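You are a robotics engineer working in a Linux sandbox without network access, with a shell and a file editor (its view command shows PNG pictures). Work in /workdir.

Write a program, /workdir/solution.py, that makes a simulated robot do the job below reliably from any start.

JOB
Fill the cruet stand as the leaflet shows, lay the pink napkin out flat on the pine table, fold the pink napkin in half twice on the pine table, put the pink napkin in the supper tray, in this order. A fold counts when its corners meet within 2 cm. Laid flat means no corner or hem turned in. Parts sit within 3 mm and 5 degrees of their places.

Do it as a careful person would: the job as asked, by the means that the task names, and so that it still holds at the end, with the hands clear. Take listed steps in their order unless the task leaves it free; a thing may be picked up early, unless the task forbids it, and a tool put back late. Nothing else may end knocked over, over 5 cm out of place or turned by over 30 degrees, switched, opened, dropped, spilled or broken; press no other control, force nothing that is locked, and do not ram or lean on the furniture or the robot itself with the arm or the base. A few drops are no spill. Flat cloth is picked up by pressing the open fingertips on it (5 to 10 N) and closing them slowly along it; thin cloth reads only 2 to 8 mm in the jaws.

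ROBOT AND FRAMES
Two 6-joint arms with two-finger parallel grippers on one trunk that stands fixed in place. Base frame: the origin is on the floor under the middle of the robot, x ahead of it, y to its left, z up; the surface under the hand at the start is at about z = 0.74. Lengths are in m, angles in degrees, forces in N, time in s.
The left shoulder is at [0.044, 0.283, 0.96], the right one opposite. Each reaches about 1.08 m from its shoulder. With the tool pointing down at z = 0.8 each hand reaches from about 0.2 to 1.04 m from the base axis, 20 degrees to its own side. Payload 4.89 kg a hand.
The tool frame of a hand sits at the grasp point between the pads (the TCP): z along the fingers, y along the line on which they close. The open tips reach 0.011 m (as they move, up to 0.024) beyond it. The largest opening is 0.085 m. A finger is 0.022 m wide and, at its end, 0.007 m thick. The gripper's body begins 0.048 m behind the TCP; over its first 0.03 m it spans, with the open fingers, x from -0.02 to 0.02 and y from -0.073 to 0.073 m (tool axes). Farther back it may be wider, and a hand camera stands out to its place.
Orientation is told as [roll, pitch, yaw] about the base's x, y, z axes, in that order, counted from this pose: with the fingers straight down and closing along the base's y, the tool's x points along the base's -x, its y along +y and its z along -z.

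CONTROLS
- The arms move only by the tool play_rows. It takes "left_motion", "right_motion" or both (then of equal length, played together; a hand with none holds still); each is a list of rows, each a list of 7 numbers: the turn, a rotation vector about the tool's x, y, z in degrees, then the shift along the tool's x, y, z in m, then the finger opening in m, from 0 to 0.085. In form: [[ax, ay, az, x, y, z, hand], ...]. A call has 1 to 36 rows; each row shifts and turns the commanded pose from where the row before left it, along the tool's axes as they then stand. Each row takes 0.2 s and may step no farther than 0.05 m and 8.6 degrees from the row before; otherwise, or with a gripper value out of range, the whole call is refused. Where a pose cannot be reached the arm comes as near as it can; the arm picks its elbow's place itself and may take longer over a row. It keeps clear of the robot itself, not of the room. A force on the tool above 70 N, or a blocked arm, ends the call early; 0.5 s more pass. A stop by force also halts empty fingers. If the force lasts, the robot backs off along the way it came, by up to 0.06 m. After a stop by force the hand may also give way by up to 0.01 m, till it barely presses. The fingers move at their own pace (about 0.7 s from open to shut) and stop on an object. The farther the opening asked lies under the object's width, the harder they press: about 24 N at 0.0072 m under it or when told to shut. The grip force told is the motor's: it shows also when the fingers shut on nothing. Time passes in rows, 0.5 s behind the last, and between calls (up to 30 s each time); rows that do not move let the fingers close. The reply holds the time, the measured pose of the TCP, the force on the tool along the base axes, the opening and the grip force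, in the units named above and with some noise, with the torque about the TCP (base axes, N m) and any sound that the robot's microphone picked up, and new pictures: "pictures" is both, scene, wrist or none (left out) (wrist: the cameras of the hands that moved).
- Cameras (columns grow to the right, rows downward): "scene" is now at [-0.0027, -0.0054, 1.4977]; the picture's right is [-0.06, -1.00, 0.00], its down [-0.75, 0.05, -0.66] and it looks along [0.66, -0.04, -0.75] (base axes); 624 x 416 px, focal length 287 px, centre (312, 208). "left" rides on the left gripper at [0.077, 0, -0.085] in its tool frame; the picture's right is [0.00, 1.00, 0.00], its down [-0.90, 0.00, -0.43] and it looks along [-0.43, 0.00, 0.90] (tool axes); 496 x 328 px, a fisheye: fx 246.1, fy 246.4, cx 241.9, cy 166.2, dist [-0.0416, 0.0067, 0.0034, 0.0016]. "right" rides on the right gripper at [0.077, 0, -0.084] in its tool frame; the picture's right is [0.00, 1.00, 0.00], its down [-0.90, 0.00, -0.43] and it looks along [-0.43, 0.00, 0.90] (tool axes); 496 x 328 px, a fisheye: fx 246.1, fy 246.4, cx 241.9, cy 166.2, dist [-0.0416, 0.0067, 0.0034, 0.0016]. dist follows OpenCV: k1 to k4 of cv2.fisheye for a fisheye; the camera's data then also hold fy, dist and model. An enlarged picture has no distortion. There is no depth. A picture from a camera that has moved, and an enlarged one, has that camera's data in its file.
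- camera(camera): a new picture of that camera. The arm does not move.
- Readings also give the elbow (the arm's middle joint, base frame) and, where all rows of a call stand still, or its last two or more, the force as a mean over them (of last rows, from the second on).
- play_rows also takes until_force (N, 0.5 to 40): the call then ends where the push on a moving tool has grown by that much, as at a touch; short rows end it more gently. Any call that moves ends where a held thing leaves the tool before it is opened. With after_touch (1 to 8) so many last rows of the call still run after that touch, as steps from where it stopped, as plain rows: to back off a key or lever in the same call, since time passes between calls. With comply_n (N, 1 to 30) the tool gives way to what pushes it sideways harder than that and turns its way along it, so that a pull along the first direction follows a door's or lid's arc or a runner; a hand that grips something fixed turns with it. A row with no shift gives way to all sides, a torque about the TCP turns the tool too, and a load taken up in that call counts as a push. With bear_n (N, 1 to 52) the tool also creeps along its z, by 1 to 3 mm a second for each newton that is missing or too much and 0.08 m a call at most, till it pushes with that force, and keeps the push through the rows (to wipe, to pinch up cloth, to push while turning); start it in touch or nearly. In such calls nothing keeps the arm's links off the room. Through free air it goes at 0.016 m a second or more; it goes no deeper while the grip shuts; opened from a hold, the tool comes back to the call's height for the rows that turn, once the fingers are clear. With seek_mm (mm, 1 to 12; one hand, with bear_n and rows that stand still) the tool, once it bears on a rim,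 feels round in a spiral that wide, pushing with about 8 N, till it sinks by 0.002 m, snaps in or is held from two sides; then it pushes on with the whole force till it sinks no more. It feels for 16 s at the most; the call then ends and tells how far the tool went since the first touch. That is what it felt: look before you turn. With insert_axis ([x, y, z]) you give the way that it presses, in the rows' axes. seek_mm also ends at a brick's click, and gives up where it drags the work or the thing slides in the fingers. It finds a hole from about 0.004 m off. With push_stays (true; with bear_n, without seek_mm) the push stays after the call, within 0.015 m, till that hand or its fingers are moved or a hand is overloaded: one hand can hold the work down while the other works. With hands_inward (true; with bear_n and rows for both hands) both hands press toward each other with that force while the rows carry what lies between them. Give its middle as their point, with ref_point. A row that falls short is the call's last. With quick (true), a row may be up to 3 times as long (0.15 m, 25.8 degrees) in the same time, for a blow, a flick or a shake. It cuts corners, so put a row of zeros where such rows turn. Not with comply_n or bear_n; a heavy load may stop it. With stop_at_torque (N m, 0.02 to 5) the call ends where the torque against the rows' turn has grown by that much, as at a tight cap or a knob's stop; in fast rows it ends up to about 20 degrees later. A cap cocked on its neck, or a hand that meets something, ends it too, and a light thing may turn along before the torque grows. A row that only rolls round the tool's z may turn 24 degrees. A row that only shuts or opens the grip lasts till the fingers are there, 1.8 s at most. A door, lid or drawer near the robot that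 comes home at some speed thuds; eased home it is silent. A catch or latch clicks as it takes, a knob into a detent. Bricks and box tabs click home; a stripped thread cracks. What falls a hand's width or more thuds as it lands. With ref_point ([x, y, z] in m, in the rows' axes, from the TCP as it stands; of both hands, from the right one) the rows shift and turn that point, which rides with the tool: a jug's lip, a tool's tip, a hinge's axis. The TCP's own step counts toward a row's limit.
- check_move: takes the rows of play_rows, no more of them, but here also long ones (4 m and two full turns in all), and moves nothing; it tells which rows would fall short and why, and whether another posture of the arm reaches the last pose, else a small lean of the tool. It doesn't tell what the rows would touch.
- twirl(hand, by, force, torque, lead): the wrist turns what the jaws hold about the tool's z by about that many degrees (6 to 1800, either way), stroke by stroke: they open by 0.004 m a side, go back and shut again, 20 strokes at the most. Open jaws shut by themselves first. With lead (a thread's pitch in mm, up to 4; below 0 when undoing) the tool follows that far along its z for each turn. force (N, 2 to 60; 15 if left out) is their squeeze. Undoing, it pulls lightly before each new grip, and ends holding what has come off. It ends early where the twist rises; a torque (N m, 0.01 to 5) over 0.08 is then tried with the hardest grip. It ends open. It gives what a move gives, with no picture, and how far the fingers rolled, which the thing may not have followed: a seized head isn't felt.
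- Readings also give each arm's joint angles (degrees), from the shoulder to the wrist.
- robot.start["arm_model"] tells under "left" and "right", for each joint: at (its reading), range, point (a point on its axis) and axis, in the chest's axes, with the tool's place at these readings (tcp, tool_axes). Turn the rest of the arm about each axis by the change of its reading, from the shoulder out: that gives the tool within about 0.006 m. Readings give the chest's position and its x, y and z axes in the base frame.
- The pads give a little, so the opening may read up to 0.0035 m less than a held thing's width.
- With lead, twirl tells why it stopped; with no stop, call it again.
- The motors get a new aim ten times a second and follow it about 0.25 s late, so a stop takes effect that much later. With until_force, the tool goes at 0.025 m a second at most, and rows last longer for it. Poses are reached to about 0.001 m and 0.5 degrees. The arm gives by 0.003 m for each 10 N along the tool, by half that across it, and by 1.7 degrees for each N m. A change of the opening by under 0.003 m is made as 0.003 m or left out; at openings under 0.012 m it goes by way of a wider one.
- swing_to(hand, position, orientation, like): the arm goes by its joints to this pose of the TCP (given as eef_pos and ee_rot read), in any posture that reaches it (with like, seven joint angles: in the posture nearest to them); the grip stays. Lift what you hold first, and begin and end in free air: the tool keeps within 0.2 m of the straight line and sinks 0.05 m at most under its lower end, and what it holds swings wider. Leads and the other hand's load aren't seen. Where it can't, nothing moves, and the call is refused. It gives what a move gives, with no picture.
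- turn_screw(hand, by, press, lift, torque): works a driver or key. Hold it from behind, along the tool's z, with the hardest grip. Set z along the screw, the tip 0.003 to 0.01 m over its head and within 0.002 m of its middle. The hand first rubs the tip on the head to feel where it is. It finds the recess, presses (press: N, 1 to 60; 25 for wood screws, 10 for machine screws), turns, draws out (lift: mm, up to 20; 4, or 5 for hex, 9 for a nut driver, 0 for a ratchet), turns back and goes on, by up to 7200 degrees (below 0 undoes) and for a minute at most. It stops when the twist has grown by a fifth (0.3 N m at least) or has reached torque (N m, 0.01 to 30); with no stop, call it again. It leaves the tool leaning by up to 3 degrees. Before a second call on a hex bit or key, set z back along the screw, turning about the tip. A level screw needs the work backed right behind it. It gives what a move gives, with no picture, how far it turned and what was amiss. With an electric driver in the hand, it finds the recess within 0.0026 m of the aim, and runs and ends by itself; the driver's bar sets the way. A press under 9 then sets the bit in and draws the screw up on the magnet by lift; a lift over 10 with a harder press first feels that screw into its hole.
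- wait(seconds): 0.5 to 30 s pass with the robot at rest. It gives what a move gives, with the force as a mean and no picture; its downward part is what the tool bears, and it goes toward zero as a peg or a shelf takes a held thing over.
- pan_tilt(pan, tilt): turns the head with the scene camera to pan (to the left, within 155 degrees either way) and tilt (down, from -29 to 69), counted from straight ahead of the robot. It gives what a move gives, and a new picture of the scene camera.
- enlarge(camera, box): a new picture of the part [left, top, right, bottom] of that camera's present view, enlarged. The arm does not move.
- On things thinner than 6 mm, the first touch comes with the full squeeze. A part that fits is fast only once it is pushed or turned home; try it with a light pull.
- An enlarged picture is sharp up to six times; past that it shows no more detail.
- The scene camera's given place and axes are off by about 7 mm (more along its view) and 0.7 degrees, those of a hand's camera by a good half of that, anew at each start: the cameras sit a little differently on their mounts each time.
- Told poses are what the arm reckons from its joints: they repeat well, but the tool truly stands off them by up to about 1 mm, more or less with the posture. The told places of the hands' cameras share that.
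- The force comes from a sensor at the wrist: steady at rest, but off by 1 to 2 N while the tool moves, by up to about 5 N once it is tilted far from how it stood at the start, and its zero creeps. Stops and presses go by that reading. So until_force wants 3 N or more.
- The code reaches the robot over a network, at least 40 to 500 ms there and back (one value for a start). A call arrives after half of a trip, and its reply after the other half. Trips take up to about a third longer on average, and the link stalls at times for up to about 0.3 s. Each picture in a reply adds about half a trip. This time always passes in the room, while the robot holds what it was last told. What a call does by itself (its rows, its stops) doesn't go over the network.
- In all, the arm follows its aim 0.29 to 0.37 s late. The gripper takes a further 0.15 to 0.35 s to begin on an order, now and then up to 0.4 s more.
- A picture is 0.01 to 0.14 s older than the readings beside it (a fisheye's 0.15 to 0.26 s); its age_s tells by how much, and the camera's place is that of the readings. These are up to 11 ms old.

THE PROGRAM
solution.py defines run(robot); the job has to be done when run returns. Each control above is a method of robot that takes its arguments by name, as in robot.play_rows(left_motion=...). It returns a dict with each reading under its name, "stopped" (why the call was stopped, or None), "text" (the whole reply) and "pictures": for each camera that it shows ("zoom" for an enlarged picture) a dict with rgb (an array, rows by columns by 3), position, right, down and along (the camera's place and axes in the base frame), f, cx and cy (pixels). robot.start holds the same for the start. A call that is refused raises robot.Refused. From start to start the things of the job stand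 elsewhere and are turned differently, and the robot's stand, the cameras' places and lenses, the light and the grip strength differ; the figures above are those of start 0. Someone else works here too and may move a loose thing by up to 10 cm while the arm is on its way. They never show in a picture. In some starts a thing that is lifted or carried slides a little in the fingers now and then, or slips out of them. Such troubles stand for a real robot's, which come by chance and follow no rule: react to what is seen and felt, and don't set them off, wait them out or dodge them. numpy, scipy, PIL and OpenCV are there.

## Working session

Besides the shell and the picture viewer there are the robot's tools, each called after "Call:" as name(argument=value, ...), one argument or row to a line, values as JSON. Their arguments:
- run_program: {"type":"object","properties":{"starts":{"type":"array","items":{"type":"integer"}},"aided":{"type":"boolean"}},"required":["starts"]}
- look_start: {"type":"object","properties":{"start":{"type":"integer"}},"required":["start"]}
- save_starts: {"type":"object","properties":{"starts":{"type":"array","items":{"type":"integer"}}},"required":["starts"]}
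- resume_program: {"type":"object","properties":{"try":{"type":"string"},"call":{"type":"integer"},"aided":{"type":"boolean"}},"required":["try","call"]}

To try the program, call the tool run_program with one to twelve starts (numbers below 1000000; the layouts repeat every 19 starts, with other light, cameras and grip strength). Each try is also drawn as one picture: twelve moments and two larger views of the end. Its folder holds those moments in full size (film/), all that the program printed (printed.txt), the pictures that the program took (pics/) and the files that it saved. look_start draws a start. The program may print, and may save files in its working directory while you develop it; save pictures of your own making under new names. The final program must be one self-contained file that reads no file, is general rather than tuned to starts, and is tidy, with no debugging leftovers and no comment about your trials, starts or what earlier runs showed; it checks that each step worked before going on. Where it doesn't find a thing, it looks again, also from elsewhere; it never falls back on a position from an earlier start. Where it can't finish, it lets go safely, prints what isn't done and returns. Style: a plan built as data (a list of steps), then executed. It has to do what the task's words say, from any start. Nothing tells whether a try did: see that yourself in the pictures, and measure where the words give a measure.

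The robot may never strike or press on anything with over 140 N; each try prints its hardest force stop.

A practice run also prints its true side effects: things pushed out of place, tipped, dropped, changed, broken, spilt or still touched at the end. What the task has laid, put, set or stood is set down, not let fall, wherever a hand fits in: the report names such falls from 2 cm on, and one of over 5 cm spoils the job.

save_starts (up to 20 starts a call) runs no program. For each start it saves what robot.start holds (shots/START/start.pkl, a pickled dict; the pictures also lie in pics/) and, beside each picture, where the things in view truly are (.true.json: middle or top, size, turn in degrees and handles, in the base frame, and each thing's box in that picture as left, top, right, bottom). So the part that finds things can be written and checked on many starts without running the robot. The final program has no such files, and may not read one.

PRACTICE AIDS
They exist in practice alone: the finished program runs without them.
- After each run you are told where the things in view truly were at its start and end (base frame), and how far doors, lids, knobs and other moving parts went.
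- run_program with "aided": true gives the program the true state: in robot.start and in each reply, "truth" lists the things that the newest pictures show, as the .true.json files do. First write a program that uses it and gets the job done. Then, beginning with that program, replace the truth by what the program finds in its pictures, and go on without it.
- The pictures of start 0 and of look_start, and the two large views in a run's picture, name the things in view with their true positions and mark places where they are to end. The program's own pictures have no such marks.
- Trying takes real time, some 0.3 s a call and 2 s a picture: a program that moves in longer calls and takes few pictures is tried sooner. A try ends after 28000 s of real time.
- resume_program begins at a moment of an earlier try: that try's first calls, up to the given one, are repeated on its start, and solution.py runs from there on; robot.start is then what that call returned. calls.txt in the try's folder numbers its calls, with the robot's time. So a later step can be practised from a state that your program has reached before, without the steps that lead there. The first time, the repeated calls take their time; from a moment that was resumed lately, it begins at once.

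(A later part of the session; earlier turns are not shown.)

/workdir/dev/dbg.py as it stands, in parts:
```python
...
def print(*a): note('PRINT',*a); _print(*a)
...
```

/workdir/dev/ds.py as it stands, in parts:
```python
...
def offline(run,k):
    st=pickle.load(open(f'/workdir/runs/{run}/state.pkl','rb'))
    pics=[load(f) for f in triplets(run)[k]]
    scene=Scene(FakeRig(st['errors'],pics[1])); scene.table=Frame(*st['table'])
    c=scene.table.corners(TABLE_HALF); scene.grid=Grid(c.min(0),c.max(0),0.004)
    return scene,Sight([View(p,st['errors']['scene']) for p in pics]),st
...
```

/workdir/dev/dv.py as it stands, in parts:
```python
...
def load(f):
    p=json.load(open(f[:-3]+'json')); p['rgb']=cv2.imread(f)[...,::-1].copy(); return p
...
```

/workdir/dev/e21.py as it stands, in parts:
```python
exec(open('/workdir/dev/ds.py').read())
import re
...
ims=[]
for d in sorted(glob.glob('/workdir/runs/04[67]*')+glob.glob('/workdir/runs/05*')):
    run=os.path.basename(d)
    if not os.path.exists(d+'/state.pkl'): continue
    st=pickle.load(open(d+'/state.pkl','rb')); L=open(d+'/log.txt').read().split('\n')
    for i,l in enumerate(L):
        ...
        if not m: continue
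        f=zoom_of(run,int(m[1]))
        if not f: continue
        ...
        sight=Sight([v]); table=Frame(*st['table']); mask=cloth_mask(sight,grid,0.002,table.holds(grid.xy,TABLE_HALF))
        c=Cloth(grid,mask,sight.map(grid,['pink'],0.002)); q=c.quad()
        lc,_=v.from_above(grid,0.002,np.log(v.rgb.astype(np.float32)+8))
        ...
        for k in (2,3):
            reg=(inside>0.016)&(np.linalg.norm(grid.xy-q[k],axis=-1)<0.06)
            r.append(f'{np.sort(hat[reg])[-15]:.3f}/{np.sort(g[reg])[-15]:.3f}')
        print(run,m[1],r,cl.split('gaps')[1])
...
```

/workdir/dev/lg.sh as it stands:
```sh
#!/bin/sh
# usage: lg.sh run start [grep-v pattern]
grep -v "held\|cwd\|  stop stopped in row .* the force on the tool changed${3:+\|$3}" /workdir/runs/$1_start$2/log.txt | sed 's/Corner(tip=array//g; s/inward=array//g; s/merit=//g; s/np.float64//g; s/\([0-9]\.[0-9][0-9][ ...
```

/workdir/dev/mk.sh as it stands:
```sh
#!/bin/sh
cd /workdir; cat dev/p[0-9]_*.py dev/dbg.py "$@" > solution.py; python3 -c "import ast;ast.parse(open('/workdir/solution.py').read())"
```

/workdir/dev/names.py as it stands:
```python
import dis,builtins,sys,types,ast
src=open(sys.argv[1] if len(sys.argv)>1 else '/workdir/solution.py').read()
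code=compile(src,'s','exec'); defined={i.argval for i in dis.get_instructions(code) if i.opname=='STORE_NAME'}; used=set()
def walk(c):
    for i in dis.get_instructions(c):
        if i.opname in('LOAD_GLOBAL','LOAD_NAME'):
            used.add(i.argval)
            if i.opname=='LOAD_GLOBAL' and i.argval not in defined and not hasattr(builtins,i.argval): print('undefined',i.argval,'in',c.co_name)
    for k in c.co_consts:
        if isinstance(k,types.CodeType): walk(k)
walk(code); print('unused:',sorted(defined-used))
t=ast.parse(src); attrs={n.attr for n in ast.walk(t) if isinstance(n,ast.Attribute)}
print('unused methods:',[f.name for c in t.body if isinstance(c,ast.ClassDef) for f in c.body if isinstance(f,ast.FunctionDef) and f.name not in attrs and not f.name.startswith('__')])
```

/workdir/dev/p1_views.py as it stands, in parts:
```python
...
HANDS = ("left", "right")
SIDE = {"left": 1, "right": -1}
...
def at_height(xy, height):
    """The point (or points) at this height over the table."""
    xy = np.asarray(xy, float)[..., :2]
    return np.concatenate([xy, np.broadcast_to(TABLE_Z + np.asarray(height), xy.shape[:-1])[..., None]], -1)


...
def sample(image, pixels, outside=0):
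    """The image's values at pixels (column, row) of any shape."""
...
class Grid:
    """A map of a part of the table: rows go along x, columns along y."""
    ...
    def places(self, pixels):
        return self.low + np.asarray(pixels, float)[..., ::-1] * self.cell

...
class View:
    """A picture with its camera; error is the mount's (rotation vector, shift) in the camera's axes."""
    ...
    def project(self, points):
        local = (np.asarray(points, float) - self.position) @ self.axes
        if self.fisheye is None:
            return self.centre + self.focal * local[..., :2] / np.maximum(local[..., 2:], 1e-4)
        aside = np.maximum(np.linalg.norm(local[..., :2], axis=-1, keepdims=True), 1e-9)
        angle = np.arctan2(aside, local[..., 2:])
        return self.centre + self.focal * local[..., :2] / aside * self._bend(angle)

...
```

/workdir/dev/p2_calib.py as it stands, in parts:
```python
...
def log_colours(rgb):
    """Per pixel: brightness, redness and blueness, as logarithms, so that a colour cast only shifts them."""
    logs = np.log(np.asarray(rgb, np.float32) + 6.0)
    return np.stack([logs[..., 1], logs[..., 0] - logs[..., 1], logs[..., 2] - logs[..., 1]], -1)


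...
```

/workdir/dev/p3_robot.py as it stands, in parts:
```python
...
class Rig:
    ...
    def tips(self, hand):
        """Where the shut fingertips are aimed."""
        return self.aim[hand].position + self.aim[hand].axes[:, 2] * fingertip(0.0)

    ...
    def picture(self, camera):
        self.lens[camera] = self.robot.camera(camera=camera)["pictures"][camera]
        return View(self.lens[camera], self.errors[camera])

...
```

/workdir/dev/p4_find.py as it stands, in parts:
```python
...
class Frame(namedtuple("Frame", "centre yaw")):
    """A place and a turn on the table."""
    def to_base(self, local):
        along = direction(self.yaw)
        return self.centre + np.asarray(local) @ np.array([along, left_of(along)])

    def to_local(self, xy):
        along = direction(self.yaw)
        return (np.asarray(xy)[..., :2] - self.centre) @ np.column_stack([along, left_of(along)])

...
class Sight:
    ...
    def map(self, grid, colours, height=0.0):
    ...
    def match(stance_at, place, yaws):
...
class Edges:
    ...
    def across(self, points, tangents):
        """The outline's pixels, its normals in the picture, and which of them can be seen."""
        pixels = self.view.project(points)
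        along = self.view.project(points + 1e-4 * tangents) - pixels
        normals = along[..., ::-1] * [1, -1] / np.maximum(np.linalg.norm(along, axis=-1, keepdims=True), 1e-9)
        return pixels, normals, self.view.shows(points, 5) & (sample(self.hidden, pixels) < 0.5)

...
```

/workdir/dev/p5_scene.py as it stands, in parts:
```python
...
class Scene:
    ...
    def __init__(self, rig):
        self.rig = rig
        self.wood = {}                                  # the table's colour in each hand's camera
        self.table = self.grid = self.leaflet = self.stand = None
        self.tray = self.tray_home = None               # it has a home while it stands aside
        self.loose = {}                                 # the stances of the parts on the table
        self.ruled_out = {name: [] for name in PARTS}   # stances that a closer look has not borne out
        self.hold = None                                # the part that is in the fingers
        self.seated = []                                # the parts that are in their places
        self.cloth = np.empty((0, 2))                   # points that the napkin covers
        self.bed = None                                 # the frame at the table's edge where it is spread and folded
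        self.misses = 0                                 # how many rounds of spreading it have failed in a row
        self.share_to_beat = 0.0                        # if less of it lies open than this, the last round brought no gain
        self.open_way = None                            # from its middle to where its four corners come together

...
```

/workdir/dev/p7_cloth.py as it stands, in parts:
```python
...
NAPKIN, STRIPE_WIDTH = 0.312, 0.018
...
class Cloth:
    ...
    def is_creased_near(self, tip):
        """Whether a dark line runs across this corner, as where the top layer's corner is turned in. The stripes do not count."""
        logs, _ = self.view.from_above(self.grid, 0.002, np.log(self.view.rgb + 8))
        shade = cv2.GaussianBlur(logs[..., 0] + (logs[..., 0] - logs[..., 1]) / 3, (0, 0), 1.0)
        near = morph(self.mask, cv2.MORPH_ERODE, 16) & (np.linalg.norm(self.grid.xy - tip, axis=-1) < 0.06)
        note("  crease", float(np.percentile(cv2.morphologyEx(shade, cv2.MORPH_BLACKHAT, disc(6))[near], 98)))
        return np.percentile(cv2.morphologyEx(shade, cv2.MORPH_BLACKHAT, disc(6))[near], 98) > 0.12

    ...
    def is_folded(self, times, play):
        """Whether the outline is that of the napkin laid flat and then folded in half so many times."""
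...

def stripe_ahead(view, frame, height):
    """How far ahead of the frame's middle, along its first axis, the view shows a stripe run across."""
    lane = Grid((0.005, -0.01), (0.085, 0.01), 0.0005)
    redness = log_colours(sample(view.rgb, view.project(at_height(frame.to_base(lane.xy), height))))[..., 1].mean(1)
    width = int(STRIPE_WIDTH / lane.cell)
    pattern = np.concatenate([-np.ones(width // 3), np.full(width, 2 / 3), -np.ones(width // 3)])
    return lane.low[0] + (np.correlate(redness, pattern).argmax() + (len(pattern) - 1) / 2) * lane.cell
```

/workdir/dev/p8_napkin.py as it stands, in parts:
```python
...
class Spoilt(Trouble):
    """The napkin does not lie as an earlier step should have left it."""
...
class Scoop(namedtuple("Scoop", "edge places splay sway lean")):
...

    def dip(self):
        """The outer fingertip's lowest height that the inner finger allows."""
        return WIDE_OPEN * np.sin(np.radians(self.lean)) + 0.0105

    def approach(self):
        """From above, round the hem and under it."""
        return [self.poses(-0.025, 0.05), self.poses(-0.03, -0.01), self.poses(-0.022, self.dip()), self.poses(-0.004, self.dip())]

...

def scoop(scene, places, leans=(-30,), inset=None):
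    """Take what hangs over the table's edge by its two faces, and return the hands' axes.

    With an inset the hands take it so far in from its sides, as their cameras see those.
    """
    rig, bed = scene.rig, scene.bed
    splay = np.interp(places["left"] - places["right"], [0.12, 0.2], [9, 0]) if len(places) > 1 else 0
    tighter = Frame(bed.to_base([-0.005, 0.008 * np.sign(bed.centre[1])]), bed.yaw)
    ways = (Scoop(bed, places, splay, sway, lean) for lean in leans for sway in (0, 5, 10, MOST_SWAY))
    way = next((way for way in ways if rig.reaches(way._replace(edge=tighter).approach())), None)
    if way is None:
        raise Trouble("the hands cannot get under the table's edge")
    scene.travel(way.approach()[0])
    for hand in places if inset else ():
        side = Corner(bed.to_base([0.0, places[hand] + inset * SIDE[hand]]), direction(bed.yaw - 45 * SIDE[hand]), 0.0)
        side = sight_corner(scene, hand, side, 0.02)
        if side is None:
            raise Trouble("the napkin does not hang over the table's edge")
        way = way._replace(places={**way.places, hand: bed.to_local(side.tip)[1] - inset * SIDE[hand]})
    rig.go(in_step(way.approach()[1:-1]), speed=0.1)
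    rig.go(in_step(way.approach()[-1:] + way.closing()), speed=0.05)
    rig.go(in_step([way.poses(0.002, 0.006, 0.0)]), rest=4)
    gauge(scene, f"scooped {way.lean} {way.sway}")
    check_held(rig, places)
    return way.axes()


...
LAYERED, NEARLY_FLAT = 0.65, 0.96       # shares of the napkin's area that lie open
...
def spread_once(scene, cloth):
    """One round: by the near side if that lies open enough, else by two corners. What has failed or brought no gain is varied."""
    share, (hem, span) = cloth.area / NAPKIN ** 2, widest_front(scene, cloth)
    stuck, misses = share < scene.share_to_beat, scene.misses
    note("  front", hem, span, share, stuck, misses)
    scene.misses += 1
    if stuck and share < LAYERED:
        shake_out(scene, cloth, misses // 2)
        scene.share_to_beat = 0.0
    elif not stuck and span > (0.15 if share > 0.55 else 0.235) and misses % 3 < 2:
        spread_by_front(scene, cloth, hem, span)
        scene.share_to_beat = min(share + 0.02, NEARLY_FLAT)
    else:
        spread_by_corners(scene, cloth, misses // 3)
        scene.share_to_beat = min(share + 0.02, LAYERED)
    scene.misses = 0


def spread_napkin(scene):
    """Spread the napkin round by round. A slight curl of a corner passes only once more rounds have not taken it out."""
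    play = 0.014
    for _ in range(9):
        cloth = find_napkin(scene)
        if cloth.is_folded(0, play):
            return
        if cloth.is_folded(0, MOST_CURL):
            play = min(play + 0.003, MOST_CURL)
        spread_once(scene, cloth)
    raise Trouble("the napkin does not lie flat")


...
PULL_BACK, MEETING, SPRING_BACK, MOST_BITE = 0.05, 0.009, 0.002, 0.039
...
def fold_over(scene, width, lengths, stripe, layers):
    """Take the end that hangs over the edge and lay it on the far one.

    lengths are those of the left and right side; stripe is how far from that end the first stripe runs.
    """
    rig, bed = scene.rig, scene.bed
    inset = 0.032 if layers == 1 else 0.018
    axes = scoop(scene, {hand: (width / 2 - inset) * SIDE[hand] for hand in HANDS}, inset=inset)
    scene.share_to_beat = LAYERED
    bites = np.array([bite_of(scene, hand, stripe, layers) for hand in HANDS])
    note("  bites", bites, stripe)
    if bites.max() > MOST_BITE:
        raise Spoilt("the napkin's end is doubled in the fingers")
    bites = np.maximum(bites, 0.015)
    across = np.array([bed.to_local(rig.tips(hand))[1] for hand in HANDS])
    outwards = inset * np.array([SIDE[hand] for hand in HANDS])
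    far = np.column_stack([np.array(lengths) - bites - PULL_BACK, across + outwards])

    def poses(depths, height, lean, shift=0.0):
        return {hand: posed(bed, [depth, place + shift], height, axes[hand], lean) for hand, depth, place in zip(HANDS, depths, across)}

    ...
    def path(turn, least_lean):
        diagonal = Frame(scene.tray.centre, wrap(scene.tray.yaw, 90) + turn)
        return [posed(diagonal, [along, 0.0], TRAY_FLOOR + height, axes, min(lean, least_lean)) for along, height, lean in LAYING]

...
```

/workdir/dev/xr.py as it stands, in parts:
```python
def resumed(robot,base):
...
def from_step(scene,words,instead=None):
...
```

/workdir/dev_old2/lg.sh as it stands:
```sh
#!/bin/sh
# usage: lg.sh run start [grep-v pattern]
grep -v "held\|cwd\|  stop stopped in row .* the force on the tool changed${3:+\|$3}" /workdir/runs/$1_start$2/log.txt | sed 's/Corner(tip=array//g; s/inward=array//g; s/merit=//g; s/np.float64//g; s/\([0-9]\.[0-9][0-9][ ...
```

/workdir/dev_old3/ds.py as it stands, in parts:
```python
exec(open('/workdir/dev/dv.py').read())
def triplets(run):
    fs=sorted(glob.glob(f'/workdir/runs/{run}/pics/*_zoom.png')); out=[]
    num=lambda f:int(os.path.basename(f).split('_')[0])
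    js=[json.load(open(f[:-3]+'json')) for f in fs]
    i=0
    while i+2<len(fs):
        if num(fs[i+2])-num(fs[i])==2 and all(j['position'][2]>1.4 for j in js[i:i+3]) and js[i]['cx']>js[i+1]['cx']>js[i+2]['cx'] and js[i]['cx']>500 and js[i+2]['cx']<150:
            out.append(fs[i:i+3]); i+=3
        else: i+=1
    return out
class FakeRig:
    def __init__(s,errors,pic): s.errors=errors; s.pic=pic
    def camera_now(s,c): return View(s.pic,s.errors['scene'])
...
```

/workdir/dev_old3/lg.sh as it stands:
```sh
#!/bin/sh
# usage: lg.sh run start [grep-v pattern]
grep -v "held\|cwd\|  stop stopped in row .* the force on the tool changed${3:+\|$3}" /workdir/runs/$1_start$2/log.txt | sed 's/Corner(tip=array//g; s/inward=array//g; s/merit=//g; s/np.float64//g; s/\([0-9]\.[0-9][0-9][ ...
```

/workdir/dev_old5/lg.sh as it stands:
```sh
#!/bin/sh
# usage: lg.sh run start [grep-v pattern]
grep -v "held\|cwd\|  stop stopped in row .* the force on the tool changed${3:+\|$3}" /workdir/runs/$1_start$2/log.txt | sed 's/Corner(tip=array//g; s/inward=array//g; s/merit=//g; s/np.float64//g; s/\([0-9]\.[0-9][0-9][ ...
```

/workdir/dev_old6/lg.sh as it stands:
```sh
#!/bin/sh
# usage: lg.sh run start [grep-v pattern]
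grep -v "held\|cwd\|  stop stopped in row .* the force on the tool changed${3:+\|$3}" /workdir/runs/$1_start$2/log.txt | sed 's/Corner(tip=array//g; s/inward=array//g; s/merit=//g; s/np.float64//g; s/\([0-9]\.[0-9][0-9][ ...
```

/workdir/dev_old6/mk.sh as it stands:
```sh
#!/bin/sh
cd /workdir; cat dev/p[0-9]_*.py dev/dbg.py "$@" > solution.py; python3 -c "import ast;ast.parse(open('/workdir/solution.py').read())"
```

View /workdir/tmp/m.png

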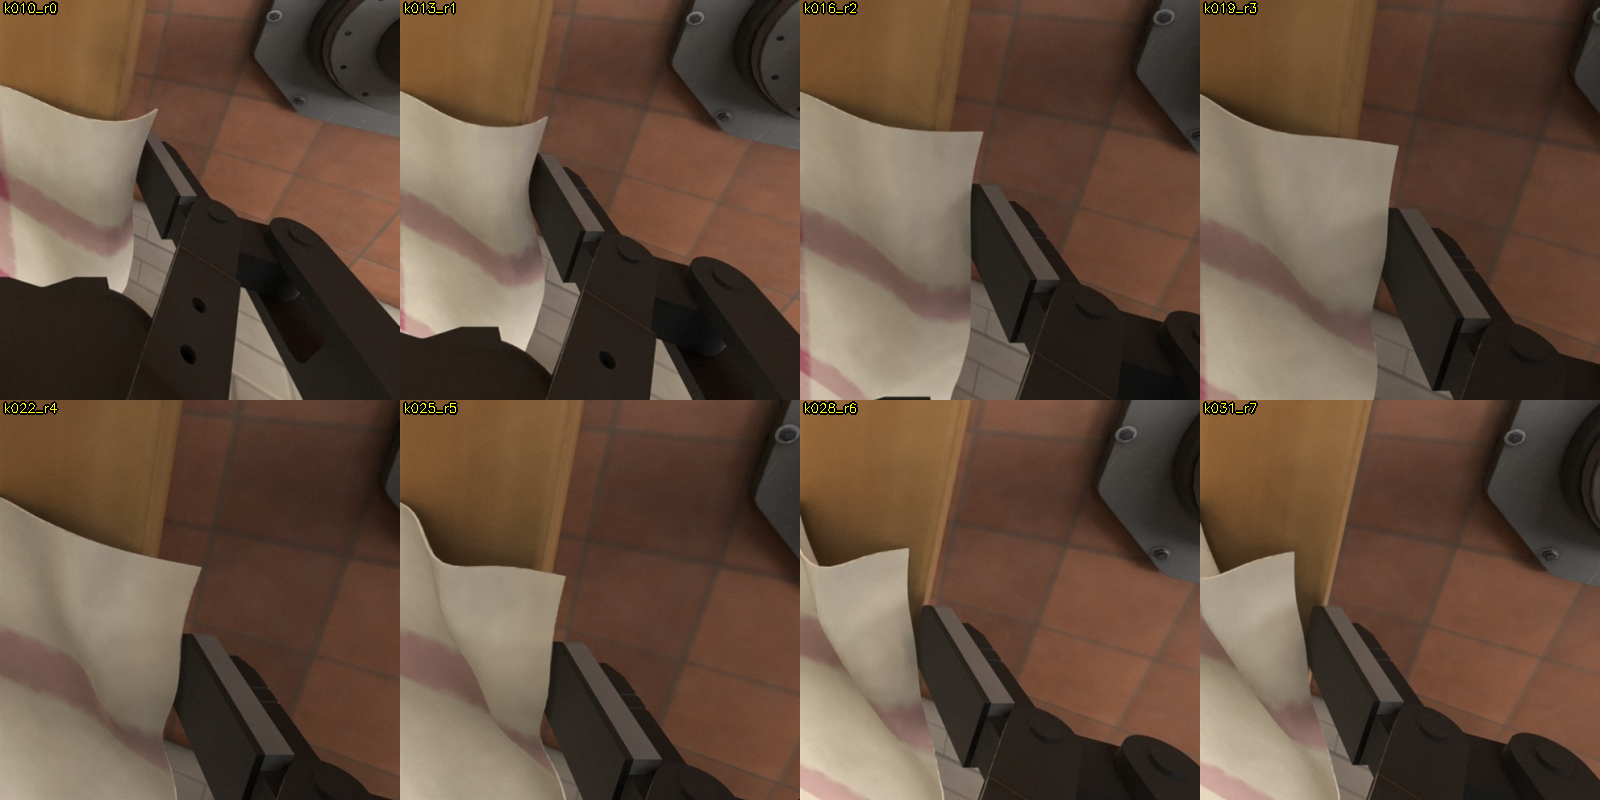

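```bash
cd /workdir; python3 - <<'E'
def sub(f,a,b):
    s=open(f).read(); assert s.count(a)==1,(f,a,s.count(a)); open(f,'w').write(s.replace(a,b))
s=open('dev/p8_napkin.py').read(); old=open('dev_old6/p8_napkin.py').read()
a=s.index('    def dip(self):'); b=s.index('def scoop(scene'); 
a0=old.index('    def approach(self):'); b0=old.index('def scoop(scene')
open('dev/p8_napkin.py','w').write(s[:a]+old[a0:b0]+s[b:])
sub('dev/p8_napkin.py','''    if bites.max() > MOST_BITE:
''','''    if bites.max() > MOST_BITE or max(map(rig.width, HANDS)) > 0.0023 + 0.0004 * layers:
''')
sub('dev/p8_napkin.py','''    scene.misses = 0


def spread_napkin(scene):
    """Spread the napkin round by round. A slight curl of a corner passes only once more rounds have not taken it out."""
''','''    scene.misses, scene.hem_tried = 0, False


def spread_napkin(scene):
    """Spread the napkin round by round. A slight curl of a corner passes only once more rounds have not taken it out.

    A round also brings the far hem to the front, so one is made after a fold from the near hem has failed.
    """
''')
sub('dev/p8_napkin.py','''        if cloth.is_folded(0, play):
''','''        if cloth.is_folded(0, play) and not scene.hem_tried:
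''')
sub('dev/p8_napkin.py','''    scene.share_to_beat = LAYERED
''','''    scene.share_to_beat, scene.hem_tried = LAYERED, True
''')
sub('dev/p5_scene.py','''        self.open_way = None ''','''        self.hem_tried = False                          # whether a fold has been begun since the last round
        self.open_way = None ''')
E
diff dev_old6/p8_napkin.py dev/p8_napkin.py; sed -i 's/inside>0.016/inside>MARGIN/; s/^ims=\[\]/ims=[]; MARGIN=float(sys.argv[1])/; s/c=Cloth(grid/c=Cloth(v,grid/' dev/e21.py; sed -i 's/f=zoom_of(run,int(m\[1\]))/f=zoom_of(run,int(m[1])) if run[:3]!="052" else sorted(glob.glob(d+"\/pics\/*zoom.png"))[[int(l.split()[0]) for l in open(d+"\/moves.txt") if " enlarge " in l and l[0].isdigit()].index(int(m[1]))-len([1 for l in open(d+"\/moves.txt") if " enlarge " in l and l[0].isdigit()])]/' dev/e21.py; for m in 0.004 0.007 0.010; do python3 dev/e21.py $m | sed "s/[][',]//g" | awk '{split($3,a,"/"); split($4,b,"/"); m=a[1]>b[1]?a[1]:b[1]; if (m>0.05) printf "%s:%s %s | ", $1,$2,m}'; echo; done
```

```text
441c441
<     scene.misses = 0
---
>     scene.misses, scene.hem_tried = 0, False
445c445,448
<     """Spread the napkin round by round. A slight curl of a corner passes only once more rounds have not taken it out."""
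---
>     """Spread the napkin round by round. A slight curl of a corner passes only once more rounds have not taken it out.
> 
>     A round also brings the far hem to the front, so one is made after a fold from the near hem has failed.
>     """
449c452
<         if cloth.is_folded(0, play):
---
>         if cloth.is_folded(0, play) and not scene.hem_tried:
459c462
< PULL_BACK, MEETING, SPRING_BACK = 0.05, 0.009, 0.002
---
> PULL_BACK, MEETING, SPRING_BACK, MOST_BITE = 0.05, 0.009, 0.002, 0.039
479c482
<     scene.share_to_beat = LAYERED
---
>     scene.share_to_beat, scene.hem_tried = LAYERED, True
482c485,487
<     bites = np.clip(bites, 0.015, 0.036)
---
>     if bites.max() > MOST_BITE or max(map(rig.width, HANDS)) > 0.0023 + 0.0004 * layers:
>         raise Spoilt("the napkin's end is doubled in the fingers")
>     bites = np.maximum(bites, 0.015)
519a525,526
>     if any(map(cloth.is_creased_near, cloth.quad()[2:])):
>         raise Spoilt("a corner of the fold is turned in")
047_start0:274 0.122 | 050_start12:334 0.064 | 050_start2:262 0.062 | 051_start11:254 0.076 | 051_start4:288 0.246 | 051_start7:256 0.054 | 051_start9:266 0.094 | 052_start4:28 0.196 | 052_start4:64 0.062 | 
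047_start0:274 0.093 | 050_start2:262 0.061 | 051_start4:288 0.246 | 052_start4:28 0.139 | 
050_start2:262 0.061 | 051_start4:288 0.243 | 
```

```bash
cd /workdir; sed -i 's/cv2.MORPH_ERODE, 16)/cv2.MORPH_ERODE, 5)/; s/\[near\], 98) > 0.12/[near], 99) > 0.14/; s/disc(6))\[near\], 98)))/disc(6))[near], 99)))/' dev/p7_cloth.py; grep -n -A8 "def is_creased_near" dev/p7_cloth.py; cat > dev/x14.py <<'E'
def _run(robot):
    scene=resumed(robot,'051_start4')
    from_step(scene,'fold the napkin in half',lambda scene: fold_over(scene,0.311,(0.316,0.315),0.078,1))
E
sh dev/mk.sh dev/xr.py dev/x14.py; sed -i "s|r.append(f'{np.sort(hat\[reg\])\[-15\]:.3f}/{np.sort(g\[reg\])\[-15\]:.3f}')|r.append(f'{np.percentile(hat[reg],99):.3f}/0')|" dev/e21.py; python3 dev/e21.py 0.0055 | sed "s/[][',]//g" | awk '{split($3,a,"/"); split($4,b,"/"); m=a[1]>b[1]?a[1]:b[1]; if (m>0.05) printf "%s:%s %s | ", $1,$2,m}'
```

```text
94:    def is_creased_near(self, tip):
95-        """Whether a dark line runs across this corner, as where the top layer's corner is turned in. The stripes do not count."""
96-        logs, _ = self.view.from_above(self.grid, 0.002, np.log(self.view.rgb + 8))
97-        shade = cv2.GaussianBlur(logs[..., 0] + (logs[..., 0] - logs[..., 1]) / 3, (0, 0), 1.0)
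98-        near = morph(self.mask, cv2.MORPH_ERODE, 5) & (np.linalg.norm(self.grid.xy - tip, axis=-1) < 0.06)
99-        note("  crease", float(np.percentile(cv2.morphologyEx(shade, cv2.MORPH_BLACKHAT, disc(6))[near], 99)))
100-        return np.percentile(cv2.morphologyEx(shade, cv2.MORPH_BLACKHAT, disc(6))[near], 99) > 0.14
101-
102-    def stray(self):
047_start0:274 0.108 | 050_start12:334 0.056 | 050_start2:262 0.057 | 051_start11:254 0.061 | 051_start4:288 0.239 | 052_start4:28 0.184 | 
```

Call:
resume_program(
  try="051_start4",
  call=264,
  aided=true,
)

```text
start 4: the program ran to its end; ended at 891 s after 259 calls; force stops 0; side effects: none; picture: runs/056_start4/film.png
truly, at the start (base frame, m): cruet stand middle [0.784, 0.389, 0.779], turned -109.0 degrees; salt pot middle [0.591, 0.169, 0.773], turned -102.0 degrees; pepper pot middle [0.583, 0.302, 0.773], turned 34.0 degrees; vinegar bottle middle [0.543, 0.388, 0.789], turned -69.0 degrees; oil bottle middle [0.605, 0.377, 0.789], turned 178.0 degrees; mustard pot middle [0.623, 0.569, 0.761], turned 112.0 degrees; mustard lid middle [0.455, 0.445, 0.753], turned -162.0 degrees; pink napkin middle [0.556, 0.035, 0.76], its own corners [[0.59, 0.12, 0.741], [0.626, 0.009, 0.741], [0.524, -0.072, 0.741], [0.423, 0.09, 0.741]], 30% lying open; pine table top [0.75, 0.03, 0.74], turned -90.0 degrees; supper tray top [0.707, -0.247, 0.744], turned -99.0 degrees; supper tray middle [0.707, -0.247, 0.749], turned -99.0 degrees
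truly, at the end (base frame, m): cruet stand middle [0.784, 0.389, 0.779], turned -109.0 degrees; salt pot middle [0.812, 0.483, 0.781], turned -29.0 degrees; pepper pot middle [0.797, 0.439, 0.781], turned -116.0 degrees; vinegar bottle middle [0.783, 0.394, 0.797], turned -75.0 degrees; oil bottle middle [0.766, 0.346, 0.797], turned -155.0 degrees; mustard pot middle [0.749, 0.299, 0.769], turned 148.0 degrees; mustard lid middle [0.749, 0.299, 0.796], turned -92.0 degrees; pink napkin middle [0.705, -0.248, 0.747], its own corners [[0.646, -0.162, 0.754], [0.649, -0.16, 0.752], [0.645, -0.163, 0.749], [0.644, -0.175, 0.755]], 26% lying open; pine table top [0.75, 0.03, 0.74], turned -90.0 degrees; supper tray top [0.707, -0.247, 0.744], turned -99.0 degrees
Could not fold the napkin in half: a corner of the fold is turned in.
Could not fold the napkin in half: the right hand does not hold the napkin.
undone []
```

```bash
cd /workdir; W=190 dev/lg.sh 056 4 | grep -v "  find\|  stand \|shape? [12]\|  tray 0\|corner seen" | cut -c1-200 | tail -n +9
```

```text
[4 9s] STEP lay the napkin out flat
[4 9s] STEP fold the napkin in half
[12 42s]   TRUE scooped -30 0 [[389,231,30],[403,-66,2],[688,-82,2],[692,228,1]] gaps [299,434,304,285,412,310] top 0.77 tips [[402,202,7],[403,-46,7]]
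[14 46s]   bites [0.029 0.031] 0.078
[22 97s]   lean 45 gaps [0. 0.]
[23 99s]   TRUE landed [[627,229,33],[602,-68,14],[636,-81,2],[639,228,1]] gaps [299,312,34,38,299,309] top 0.773 tips [[608,198,16],[605,-49,17]]
[28 119s] CLOTH area 0.554 open 0.51 top 0.762 [[633,234,1],[611,-69,22],[636,-81,2],[639,229,1]] gaps [305,315,8,34,300,310]
[28 119s]   top stripe 0.08 0.078 [317,161,315,154] -0.000
[28 119s]   crease 0.227
[28 119s] PRINT Could not fold the napkin in half: a corner of the fold is turned in.
[28 119s] STEP make room for the napkin
[36 134s]   bed Frame(centre=array([0.400,0.079]),yaw=(0.095)) 0.024 [0. 0.]
[36 134s] STEP lay the napkin out flat
[39 142s] CLOTH area 0.554 open 0.51 top 0.762 [[633,234,1],[611,-69,22],[636,-81,2],[639,229,1]] gaps [305,315,8,34,300,310]
[39 142s]   shape? 0 [317,161,315,154] [3,5] 5
[39 142s]   shape? 0 [317,161,315,154] [3,5] 5
[39 142s]   front Frame(centre=array([0.483,0.079]),yaw=-0.216) 0.256 0.512 True 0
[46 184s]   pinch left 0.046 1.5
[53 242s] CLOTH area 0.531 open 0.49 top 0.759 [[719,72,1],[423,-2,12],[395,34,1],[667,99,2]] gaps [305,326,59,47,264,280]
[53 242s]   overhang 0.017
[55 250s] CLOTH area 0.518 open 0.49 top 0.759 [[719,72,1],[423,-2,12],[395,34,1],[667,99,2]] gaps [305,326,59,47,264,280]
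[55 250s]   beside 0
[63 284s] CLOTH area 0.531 open 0.49 top 0.759 [[754,72,1],[454,0,12],[427,37,1],[697,101,2]] gaps [309,329,64,47,263,277]
[63 284s]   shape? 0 [159,321,140,327] [7,15] 15
[63 284s]   shape? 0 [159,321,140,327] [7,15] 15
[63 284s]   front Frame(centre=array([0.432,0.072]),yaw=17.493) 0.098 0.491 False 0
[63 284s]   pair (([0.734,0.197]),([-0.804,-0.594 ]),0.519),([0.415,0.147]),([ 0.807,-0.589]),0.230))
[70 336s]   pinch left 0.046 1.9
[72 356s] CLOTH area 0.407 open 0.42 top 0.789 [[777,160,5],[507,2,12],[455,39,2],[711,130,2]] gaps [313,344,73,65,241,272]
[79 428s]   pinch right 0.046 1.5
[81 469s]   taut 0.258
[84 508s]   lean 20
[89 530s] CLOTH area 0.608 open 0.53 top 0.767 [[654,271,14],[567,-30,1],[587,-87,1],[592,195,22]] gaps [314,364,98,60,227,283]
[89 530s]   shape? 0 [303,168,357,196] [10,24] 43
[89 530s]   shape? 0 [303,168,357,196] [10,24] 43
[89 530s]   front Frame(centre=array([0.571,0.063]),yaw=4.857) 0.234 0.562 False 0
[91 537s] CLOTH area 0.489 open 0.53 top 0.767 [[654,271,14],[567,-30,1],[587,-87,1],[592,195,22]] gaps [314,364,98,60,227,283]
[91 537s]   beside 0
[102 601s]   TRUE scooped -30 0 [[494,276,14],[376,-10,-15],[388,-65,28],[416,209,5]] gaps [311,357,103,71,224,276] top 0.768 tips [[402,197,7],[403,-38,7]]
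[104 625s]   taut 0.242
[107 658s]   lean 30
[112 674s] CLOTH area 1.091 open 1 top 0.751 [[422,247,10],[416,-65,1],[732,-69,1],[729,233,1]] gaps [312,443,307,316,432,302]
[112 674s]   shape? 0 [311,317,312,314] [2,8] 11
[112 674s] STEP fold the napkin in half
[115 679s] CLOTH area 1.091 open 1 top 0.751 [[422,247,10],[416,-65,1],[732,-69,1],[729,233,1]] gaps [312,443,307,316,432,302]
[115 679s]   shape? 0 [311,317,312,314] [2,8] 11
[131 740s]   TRUE scooped -30 0 [[395,233,33],[392,-73,-15],[696,-72,1],[688,230,1]] gaps [310,430,295,304,424,302] top 0.773 tips [[402,202,7],[403,-41,6]]
[131 740s] PRINT Could not fold the napkin in half: the right hand does not hold the napkin.
[131 740s] STEP fold the napkin in half
[141 770s] CLOTH area 1.078 open 0.97 top 0.751 [[377,237,-1],[393,-73,-15],[696,-72,1],[688,230,1]] gaps [311,444,311,303,423,302]
[141 770s]   overhang 0.019
[143 778s] CLOTH area 1.062 open 0.97 top 0.751 [[377,237,-1],[393,-73,-15],[696,-72,1],[688,230,1]] gaps [311,444,311,303,423,302]
[143 778s]   beside 0
[151 799s] CLOTH area 1.093 open 1 top 0.751 [[414,237,6],[418,-75,1],[733,-73,1],[723,231,1]] gaps [312,445,309,315,432,304]
[151 799s]   shape? 0 [309,317,312,316] [2,8] 11
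[167 860s]   TRUE scooped -30 0 [[396,233,30],[403,-65,3],[687,-83,1],[690,222,1]] gaps [299,431,296,285,406,305] top 0.77 tips [[403,200,7],[403,-43,6]]
[169 863s]   bites [0.029 0.033] 0.078
[177 915s]   lean 45 gaps [0.000 0.003]
[178 917s]   TRUE landed [[631,222,27],[601,-73,16],[637,-83,1],[638,221,1]] gaps [297,306,27,40,297,304] top 0.772 tips [[608,191,16],[603,-52,16]]
[183 935s] CLOTH area 0.554 open 0.5 top 0.761 [[638,225,2],[617,-75,21],[637,-83,1],[639,224,1]] gaps [301,308,2,29,300,307]
[183 935s]   top stripe 0.079 0.078 [317,157,315,158] -0.001
[183 935s]   crease 0.109
[183 936s]   crease 0.028
[183 936s] STEP fold the napkin in half again
[186 940s] CLOTH area 0.554 open 0.5 top 0.761 [[638,225,2],[617,-75,21],[637,-83,1],[639,224,1]] gaps [301,308,2,29,300,307]
[195 993s]   TRUE turned [[388,157,-3],[688,133,21],[697,153,1],[390,157,-6]] gaps [302,309,4,30,300,307] top 0.761 tips [[419,79,57],[654,80,55]]
[203 1029s]   TRUE scooped -30 0 [[389,148,32],[684,136,22],[693,154,1],[397,148,17]] gaps [295,306,17,29,287,296] top 0.772 tips [[403,138,6],[403,21,7]]
[205 1033s]   bites [0.032 0.027] 0.077
[213 1106s]   lean 45 gaps [0. 0.]
[214 1108s]   TRUE landed [[625,151,37],[632,151,14],[637,159,1],[615,151,27]] gaps [24,39,14,16,21,35] top 0.777 tips [[605,141,16],[616,25,16]]
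[219 1131s] CLOTH area 0.285 open 0.26 top 0.762 [[642,158,7],[642,155,5],[641,159,1],[628,157,9]] gaps [4,6,14,6,15,15]
[219 1131s]   top stripe 0.083 0.077 [162,158,156,162] 0.003
[219 1131s]   crease 0.022
[219 1131s]   crease 0.130
[219 1131s] STEP turn the napkin's open corner to the table's edge
[222 1136s] CLOTH area 0.285 open 0.26 top 0.762 [[642,158,7],[642,155,5],[641,159,1],[628,157,9]] gaps [4,6,14,6,15,15]
[222 1136s]   corner 0.244 0.079 -0.04 0.030
[224 1144s] CLOTH area 0.221 open 0.26 top 0.762 [[642,158,7],[642,155,5],[641,159,1],[628,157,9]] gaps [4,6,14,6,15,15]
[224 1144s]   beside 0
[230 1194s]   TRUE slid [[380,39,6],[382,41,4],[380,37,0],[390,29,8]] gaps [3,6,14,6,15,15] top 0.76 tips [[480,460,196],[485,40,47]]
[230 1194s] STEP put the tray back,if it was moved aside
[230 1194s] STEP put the napkin in the tray
[236 1211s] CLOTH area 0.056 open 0.27 top 0.76 [[380,39,6],[382,41,4],[380,37,0],[390,29,8]] gaps [3,6,14,6,15,15]
[236 1211s]   in tray [-242,186] [-144,-103]
[239 1217s] CLOTH area 0.282 open 0.27 top 0.76 [[380,39,6],[382,41,4],[380,37,0],[390,29,8]] gaps [3,6,14,6,15,15]
[239 1217s]   corner -0.022 -0.039 -0.04 0.030
[245 1249s]   TRUE scooped -40 0 [[387,40,28],[388,41,25],[389,37,24],[392,30,23]] gaps [3,5,12,4,12,8] top 0.768 tips [[480,461,196],[403,41,8]]
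[249 1307s]   TRUE hanging [[793,-369,248],[797,-366,249],[793,-368,248],[787,-374,244]] gaps [5,1,9,5,14,9] top 0.989 tips [[480,461,195],[795,-367,227]]
[251 1350s]   TRUE laid [[652,-175,36],[657,-172,35],[653,-175,34],[648,-183,33]] gaps [6,2,9,5,14,9] top 0.776 tips [[480,461,196],[663,-185,18]]
[259 1379s] CLOTH area 0.292 open 0.26 top 0.759 [[646,-162,14],[649,-160,12],[645,-163,9],[644,-175,15]] gaps [4,5,13,6,16,13]
[259 1379s]   in tray [9,-5] [51,35]
[259 1379s] PRINT undone []
[259 1379s] END
```

```bash
cd /workdir; cat >> dev/ds.py <<'E'
def picture_of(run,n):
    calls=[l.split() for l in open(f'/workdir/runs/{run}/moves.txt') if l[0].isdigit() and ' camera camera=' in l]
    cam=[c[3][7:] for c in calls if int(c[0])==n][0]
    ns=[int(c[0]) for c in calls if c[3][7:]==cam]
    fs=sorted(glob.glob(f'/workdir/runs/{run}/pics/*_{cam}.png'))
    return cam,fs[ns.index(n)-len(ns)]
E
cat > dev/e22.py <<'E'
exec(open('/workdir/dev/ds.py').read())
import re
note=lambda *a:None
ims=[]
for d in sorted(glob.glob('/workdir/runs/04[67]*')+glob.glob('/workdir/runs/05*')):
    run=os.path.basename(d)
    if not os.path.exists(d+'/state.pkl'): continue
    st=pickle.load(open(d+'/state.pkl','rb')); L=[l for l in open(d+'/log.txt').read().split('\n') if 'held' not in l]
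    M=open(d+'/moves.txt').read().split('\n')
    for i,l in enumerate(L):
        if 'TRUE scooped' not in l or 'corner seen' not in L[i-1]: continue
        bed=Frame(*st['bed']); tips=json.loads(l.split('tips')[1]); out=[]
        for k,line_ in enumerate(L[i-2:i]):
            n=int(re.match(r'\[(\d+)',line_)[1]); cam,f=picture_of(run,n); v=View(load(f),st['errors'][cam])
            fr=Frame(bed.to_base([0,bed.to_local(np.array(tips[k][:2])/1000)[1]]),bed.yaw)
            lane=Grid((-0.035,-0.01),(-0.002,0.01),0.0005)
            col=log_colours(sample(v.rgb,v.project(at_height(fr.to_base(lane.xy),0.0)))).mean(1)
            g=np.linalg.norm(ndimage.gaussian_filter1d(col,2,axis=0,order=1),axis=1)
            o=-(lane.low[0]+g.argmax()*lane.cell)
            out.append(f"{o*1000:.0f} ({g.max():.2f}) {line_.split('true-expected')[1].replace(' ','')}")
        nxt=[x for x in L[i:i+3] if 'bites' in x]
        print(run,out,nxt[0].split('bites')[1] if nxt else 'MISS', l.split('0 [[')[1][:32])
E
python3 dev/e22.py
```

```text
046_start0 ['4 (0.01) [[-17,-4,3]]', '35 (0.00) [[-17,6,-14]]'] MISS 620, -21, 3], [611, -236, 4], [4
046_start0 ['8 (0.00) [[-18,-2,-8]]', '19 (0.13) [[-9,6,-15]]'] MISS 444, -10, 29], [435, -304, 17], 
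046_start0 ['33 (0.01) [[-23,-3,7]]', '5 (0.10) [[-14,5,-13]]'] MISS 724, 16, 1], [739, -290, 11], [4
046_start0 ['20 (0.02) [[-18,-2,-6]]', '32 (0.00) [[-12,6,-14]]']  [0.0268 0.0283] 0.076 443, -10, 29], [434, -309, 19], 
046_start0 ['26 (0.01) []', '20 (0.11) [[-14,7,12],[-17,-2,4]]']  [0.0283 0.0268] 0.058 739, -231, 7], [445, -228, 24], 
046_start0 ['4 (0.00) [[-15,-5,-6]]', '11 (0.08) [[-9,-2,-19]]'] MISS 446, -279, 26], [562, -16, 25], 
046_start0 ['19 (0.01) [[-16,-8,-12]]', '4 (0.00) [[-22,8,5]]'] MISS 738, -325, 1], [441, -302, 28], 
046_start0 ['4 (0.03) [[-16,-8,-7]]', '17 (0.00) [[-19,2,-1]]']  [0.0293 0.0278] 0.078 442, -310, 27], [745, -295, 1], 
046_start0 ['32 (0.05) []', '22 (0.12) [[-19,4,-10],[-9,2,-13]]']  [0.0293 0.0338] 0.077 438, -231, 35], [444, -235, 24],
046_start0 ['4 (0.02) [[-14,-6,-9]]', '20 (0.02) [[-24,2,-1]]'] MISS 621, -27, 2], [441, -14, 26], [4
046_start0 ['5 (0.01) [[-17,-3,-8]]', '11 (0.10) [[-20,3,1]]']  [0.0283 0.0283] 0.078 440, -15, 31], [740, -15, 7], [7
046_start0 ['22 (0.01) []', '20 (0.02) [[-15,-3,-12],[-14,6,-7]]']  [0.0323 0.0308] 0.058 738, -234, 6], [738, -233, 5], [
046_start0 ['4 (0.00) [[-7,-15,-15]]', '20 (0.01) [[-7,4,-15]]'] MISS 556, -325, 5], [520, -245, 1], [
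046_start1 ['23 (0.17) [[-20,-7,11]]', '22 (0.17) [[-21,11,-7]]'] MISS 633, 160, 1], [449, 152, 32], [4
046_start1 ['21 (0.18) [[-19,-3,-5]]', '17 (0.16) [[-18,1,-8]]']  [0.0288 0.0283] 0.078 430, 146, 22], [742, 147, 1], [7
046_start1 ['23 (0.13) []', '19 (0.15) [[-15,-1,-10],[-16,4,-6]]']  [0.0298 0.0328] 0.059 734, -75, 16], [739, -74, 1], [4
046_start7 ['20 (0.15) [[-19,-7,-1]]', '19 (0.18) [[-18,9,-7]]'] MISS 488, 80, 26], [489, -219, 28], [
046_start7 ['17 (0.15) [[-17,-4,-2]]', '17 (0.18) [[-18,4,-8]]']  [0.0258 0.0268] 0.058 794, 92, 1], [794, -223, 1], [49
046_start7 ['24 (0.09) []', '20 (0.17) [[-19,-1,-6],[-17,0,-4]]']  [0.0303 0.0313] 0.059 792, -148, 1], [490, -145, 27], 
047_start0 ['17 (0.14) [[-16,-1,-1]]', '19 (0.15) [[-17,5,-12]]']  [0.0263 0.0273] 0.058 746, 0, 1], [744, -314, 1], [433
047_start0 ['24 (0.07) []', '23 (0.13) [[-22,1,-7],[-21,4,6]]']  [0.0298 0.0298] 0.057 743, -238, 1], [441, -234, 28], 
047_start1 ['17 (0.16) [[-16,-3,-6]]', '19 (0.17) [[-19,2,-3]]']  [0.0238 0.0303] 0.078 436, 152, 20], [746, 148, 1], [7
047_start1 ['24 (0.12) []', '19 (0.15) [[-15,-4,-11],[-16,1,-5]]']  [0.0313 0.0328] 0.059 734, -76, 13], [738, -76, 1], [4
047_start16 ['20 (0.13) [[-20,-6,-1]]', '21 (0.16) [[-21,3,2]]']  [0.0283 0.0303] 0.078 390, -11, 26], [692, -6, 1], [69Traceback (most recent call last):
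  File "/workdir/dev/e22.py", line 22, in <module>
    print(run,out,nxt[0].split('bites')[1] if nxt else 'MISS', l.split('0 [[')[1][:32])
                                                               ~~~~~~~~~~~~~~~^^^
IndexError: list index out of range
```

```bash
cd /workdir; sed -i "s/l.split('0 \[\[')\[1\]\[:32\]/l.split(' [[')[1][:60]/; s/04\[67\]\*/047*/" dev/e22.py; python3 dev/e22.py | grep -v "\[\]'" | cut -c1-200
```

```text
047_start0 ['17 (0.14) [[-16,-1,-1]]', '19 (0.15) [[-17,5,-12]]']  [0.0263 0.0273] 0.058 746, 0, 1], [744, -314, 1], [433, -304, 22], [451, -11, 27]]
047_start1 ['17 (0.16) [[-16,-3,-6]]', '19 (0.17) [[-19,2,-3]]']  [0.0238 0.0303] 0.078 436, 152, 20], [746, 148, 1], [740, -165, 1], [438, -148, 30
047_start16 ['20 (0.13) [[-20,-6,-1]]', '21 (0.16) [[-21,3,2]]']  [0.0283 0.0303] 0.078 390, -11, 26], [692, -6, 1], [690, -322, 1], [392, -308, 32]
047_start17 ['22 (0.11) [[-17,-6,-8]]', '20 (0.14) [[-22,0,0]]']  [0.0278 0.0283] 0.077 390, -5, 26], [692, 3, 5], [693, -311, 1], [395, -302, 31]] 
050_start12 ['19 (0.16) [[-20,-5,-1]]', '22 (0.15) [[-18,4,-5]]']  [0.0303 0.0303] 0.059 743, 205, 1], [440, 197, 27], [445, -99, 26], [740, -109, 1]
050_start2 ['18 (0.15) [[-19,-5,-5]]', '18 (0.17) [[-17,3,-6]]']  [0.0268 0.0283] 0.058 643, 192, 1], [644, -123, 1], [339, -120, 27], [340, 179, 27
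050_start3 ['20 (0.18) [[-18,-1,-9]]', '16 (0.11) [[-15,0,-11]]']  [0.0273 0.0293] 0.077 439, 109, 30], [435, -191, 23], [743, -202, 1], [739, 110, 3
050_start5 ['18 (0.13) [[-18,-1,-2]]', '15 (0.14) [[-12,1,-11]]']  [0.0263 0.0233] 0.059 645, 64, 1], [648, -249, 1], [338, -252, 24], [341, 52, 22]]
050_start6 ['19 (0.15) [[-20,1,-2]]', '18 (0.17) [[-17,0,-9]]']  [0.0273 0.0278] 0.058 693, 263, 1], [693, -50, 1], [389, -48, 31], [390, 251, 28]]
051_start10 ['18 (0.14) [[-18,0,-1]]', '16 (0.16) [[-14,2,-14]]']  [0.0278 0.0273] 0.058 692, 32, 1], [691, -280, 6], [387, -278, 31], [391, 22, 26]]
051_start11 ['17 (0.11) [[-20,-4,-1]]', '19 (0.15) [[-21,3,-2]]']  [0.0278 0.0288] 0.059 743, 165, 1], [746, -149, 1], [435, -150, 23], [442, 151, 24
051_start4 ['21 (0.18) [[-19,1,-9]]', '12 (0.17) [[-12,0,-15]]']  [0.0308 0.0448] 0.078 389, 232, 33], [405, -60, 2], [674, -91, 3], [692, 220, 1]] 
051_start7 ['17 (0.16) [[-16,-2,-3]]', '17 (0.15) [[-16,3,-11]]']  [0.0273 0.0268] 0.058 793, 94, 1], [794, -220, 1], [489, -219, 28], [494, 82, 24]]
051_start8 ['23 (0.14) [[-19,1,4]]', '19 (0.15) [[-17,2,-12]]']  [0.0278 0.0263] 0.058 744, 83, 1], [742, -231, 1], [436, -227, 29], [444, 72, 28]]
051_start9 ['19 (0.14) [[-19,-4,-11]]', '20 (0.17) [[-18,5,3]]']  [0.0268 0.0263] 0.077 431, 27, 29], [740, 42, 1], [745, -273, 1], [444, -271, 24]]
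052_start4 ['21 (0.19) [[-19,1,-9]]', '12 (0.16) [[-12,0,-15]]']  [0.0297 0.0333] 0.078 389, 232, 31], [402, -67, 7], [687, -83, 2], [692, 227, 1]] 
053_start4 ['21 (0.19) [[-19,1,-9]]', '12 (0.17) [[-12,0,-15]]'] MISS 388, 229, 32], [390, -78, -13], [695, -78, 2], [690, 232, 1]
056_start4 ['21 (0.19) [[-19,1,-9]]', '12 (0.17) [[-12,0,-15]]']  [0.0297 0.0318] 0.078 389, 231, 30], [403, -66, 2], [688, -82, 2], [692, 228, 1]] 
056_start4 ['24 (0.19) [[-21,1,10]]', '11 (0.12) [[-7,2,-16]]'] MISS 395, 233, 33], [392, -73, -15], [696, -72, 1], [688, 230, 1]
056_start4 ['21 (0.18) [[-18,0,8]]', '12 (0.15) [[-11,0,-16]]']  [0.0293 0.0333] 0.078 396, 233, 30], [403, -65, 3], [687, -83, 1], [690, 222, 1]] 
```

```bash
cd /workdir; python3 - <<'E'
def sub(f,a,b):
    s=open(f).read(); assert s.count(a)==1,(f,a,s.count(a)); open(f,'w').write(s.replace(a,b))
sub('dev/p7_cloth.py','''def stripe_ahead(view, frame, height):
    """How far ahead of the frame's middle, along its first axis, the view shows a stripe run across."""
    lane = Grid((0.005, -0.01), (0.085, 0.01), 0.0005)
    redness = log_colours(sample(view.rgb, view.project(at_height(frame.to_base(lane.xy), height))))[..., 1].mean(1)
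    width = int(STRIPE_WIDTH / lane.cell)
    pattern = np.concatenate([-np.ones(width // 3), np.full(width, 2 / 3), -np.ones(width // 3)])
    return lane.low[0] + (np.correlate(redness, pattern).argmax() + (len(pattern) - 1) / 2) * lane.cell
''','''def colours_along(view, frame, first, last, height):
    """The depths from first to last along the frame's first axis, in steps of half a mm, and the colours there."""
    lane = Grid((first, -0.01), (last, 0.01), 0.0005)
    return lane.xy[:, 0, 0], log_colours(sample(view.rgb, view.project(at_height(frame.to_base(lane.xy), height)))).mean(1)


def stripe_ahead(view, frame, height):
    """How far ahead of the frame's middle, along its first axis, the view shows a stripe run across."""
    depths, colours = colours_along(view, frame, 0.005, 0.085, height)
    width = int(STRIPE_WIDTH / 0.0005)
    pattern = np.concatenate([-np.ones(width // 3), np.full(width, 2 / 3), -np.ones(width // 3)])
    return depths[np.correlate(colours[:, 1], pattern).argmax() + len(pattern) // 2]


def overhang_at(view, edge):
    """How far out from this frame on the table's edge the view shows the napkin end."""
    depths, colours = colours_along(view, edge, -0.035, -0.002, 0.0)
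    return -depths[np.linalg.norm(ndimage.gaussian_filter1d(colours, 2, axis=0, order=1), axis=1).argmax()]
''')
sub('dev/p8_napkin.py','''        way = way._replace(places={**way.places, hand: bed.to_local(side.tip)[1] - inset * SIDE[hand]})
''','''        way = way._replace(places={**way.places, hand: bed.to_local(side.tip)[1] - inset * SIDE[hand]})
        note("  sticks out", overhang_at(rig.picture(hand), Frame(bed.to_base([0.0, way.places[hand]]), bed.yaw)))
        if overhang_at(View(rig.lens[hand], rig.errors[hand]), Frame(bed.to_base([0.0, way.places[hand]]), bed.yaw)) < scene.least_overhang:
            scene.least_overhang -= 0.0015
            raise Spoilt("the hem droops too much for a finger to lift it")
''')
sub('dev/p8_napkin.py','''    axes = scoop(scene, {hand: (width / 2 - inset) * SIDE[hand] for hand in HANDS}, inset=inset)
    scene.share_to_beat, scene.hem_tried = LAYERED, True
''','''    scene.share_to_beat, scene.hem_tried = LAYERED, True
    axes = scoop(scene, {hand: (width / 2 - inset) * SIDE[hand] for hand in HANDS}, inset=inset)
''')
sub('dev/p5_scene.py','''        self.open_way = None ''','''        self.least_overhang = 0.0135                    # how far a hem must stick out to be folded; less with each refusal
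        self.open_way = None ''')
E
sh dev/mk.sh dev/xr.py dev/x14.py; python3 dev/names.py
```

```text
undefined FRESH_START in <module>
undefined FRESH_START in carry_out
undefined FRESH_START in from_step
unused: ['__doc__', 'jaws', 'snapshot']
unused methods: []
```

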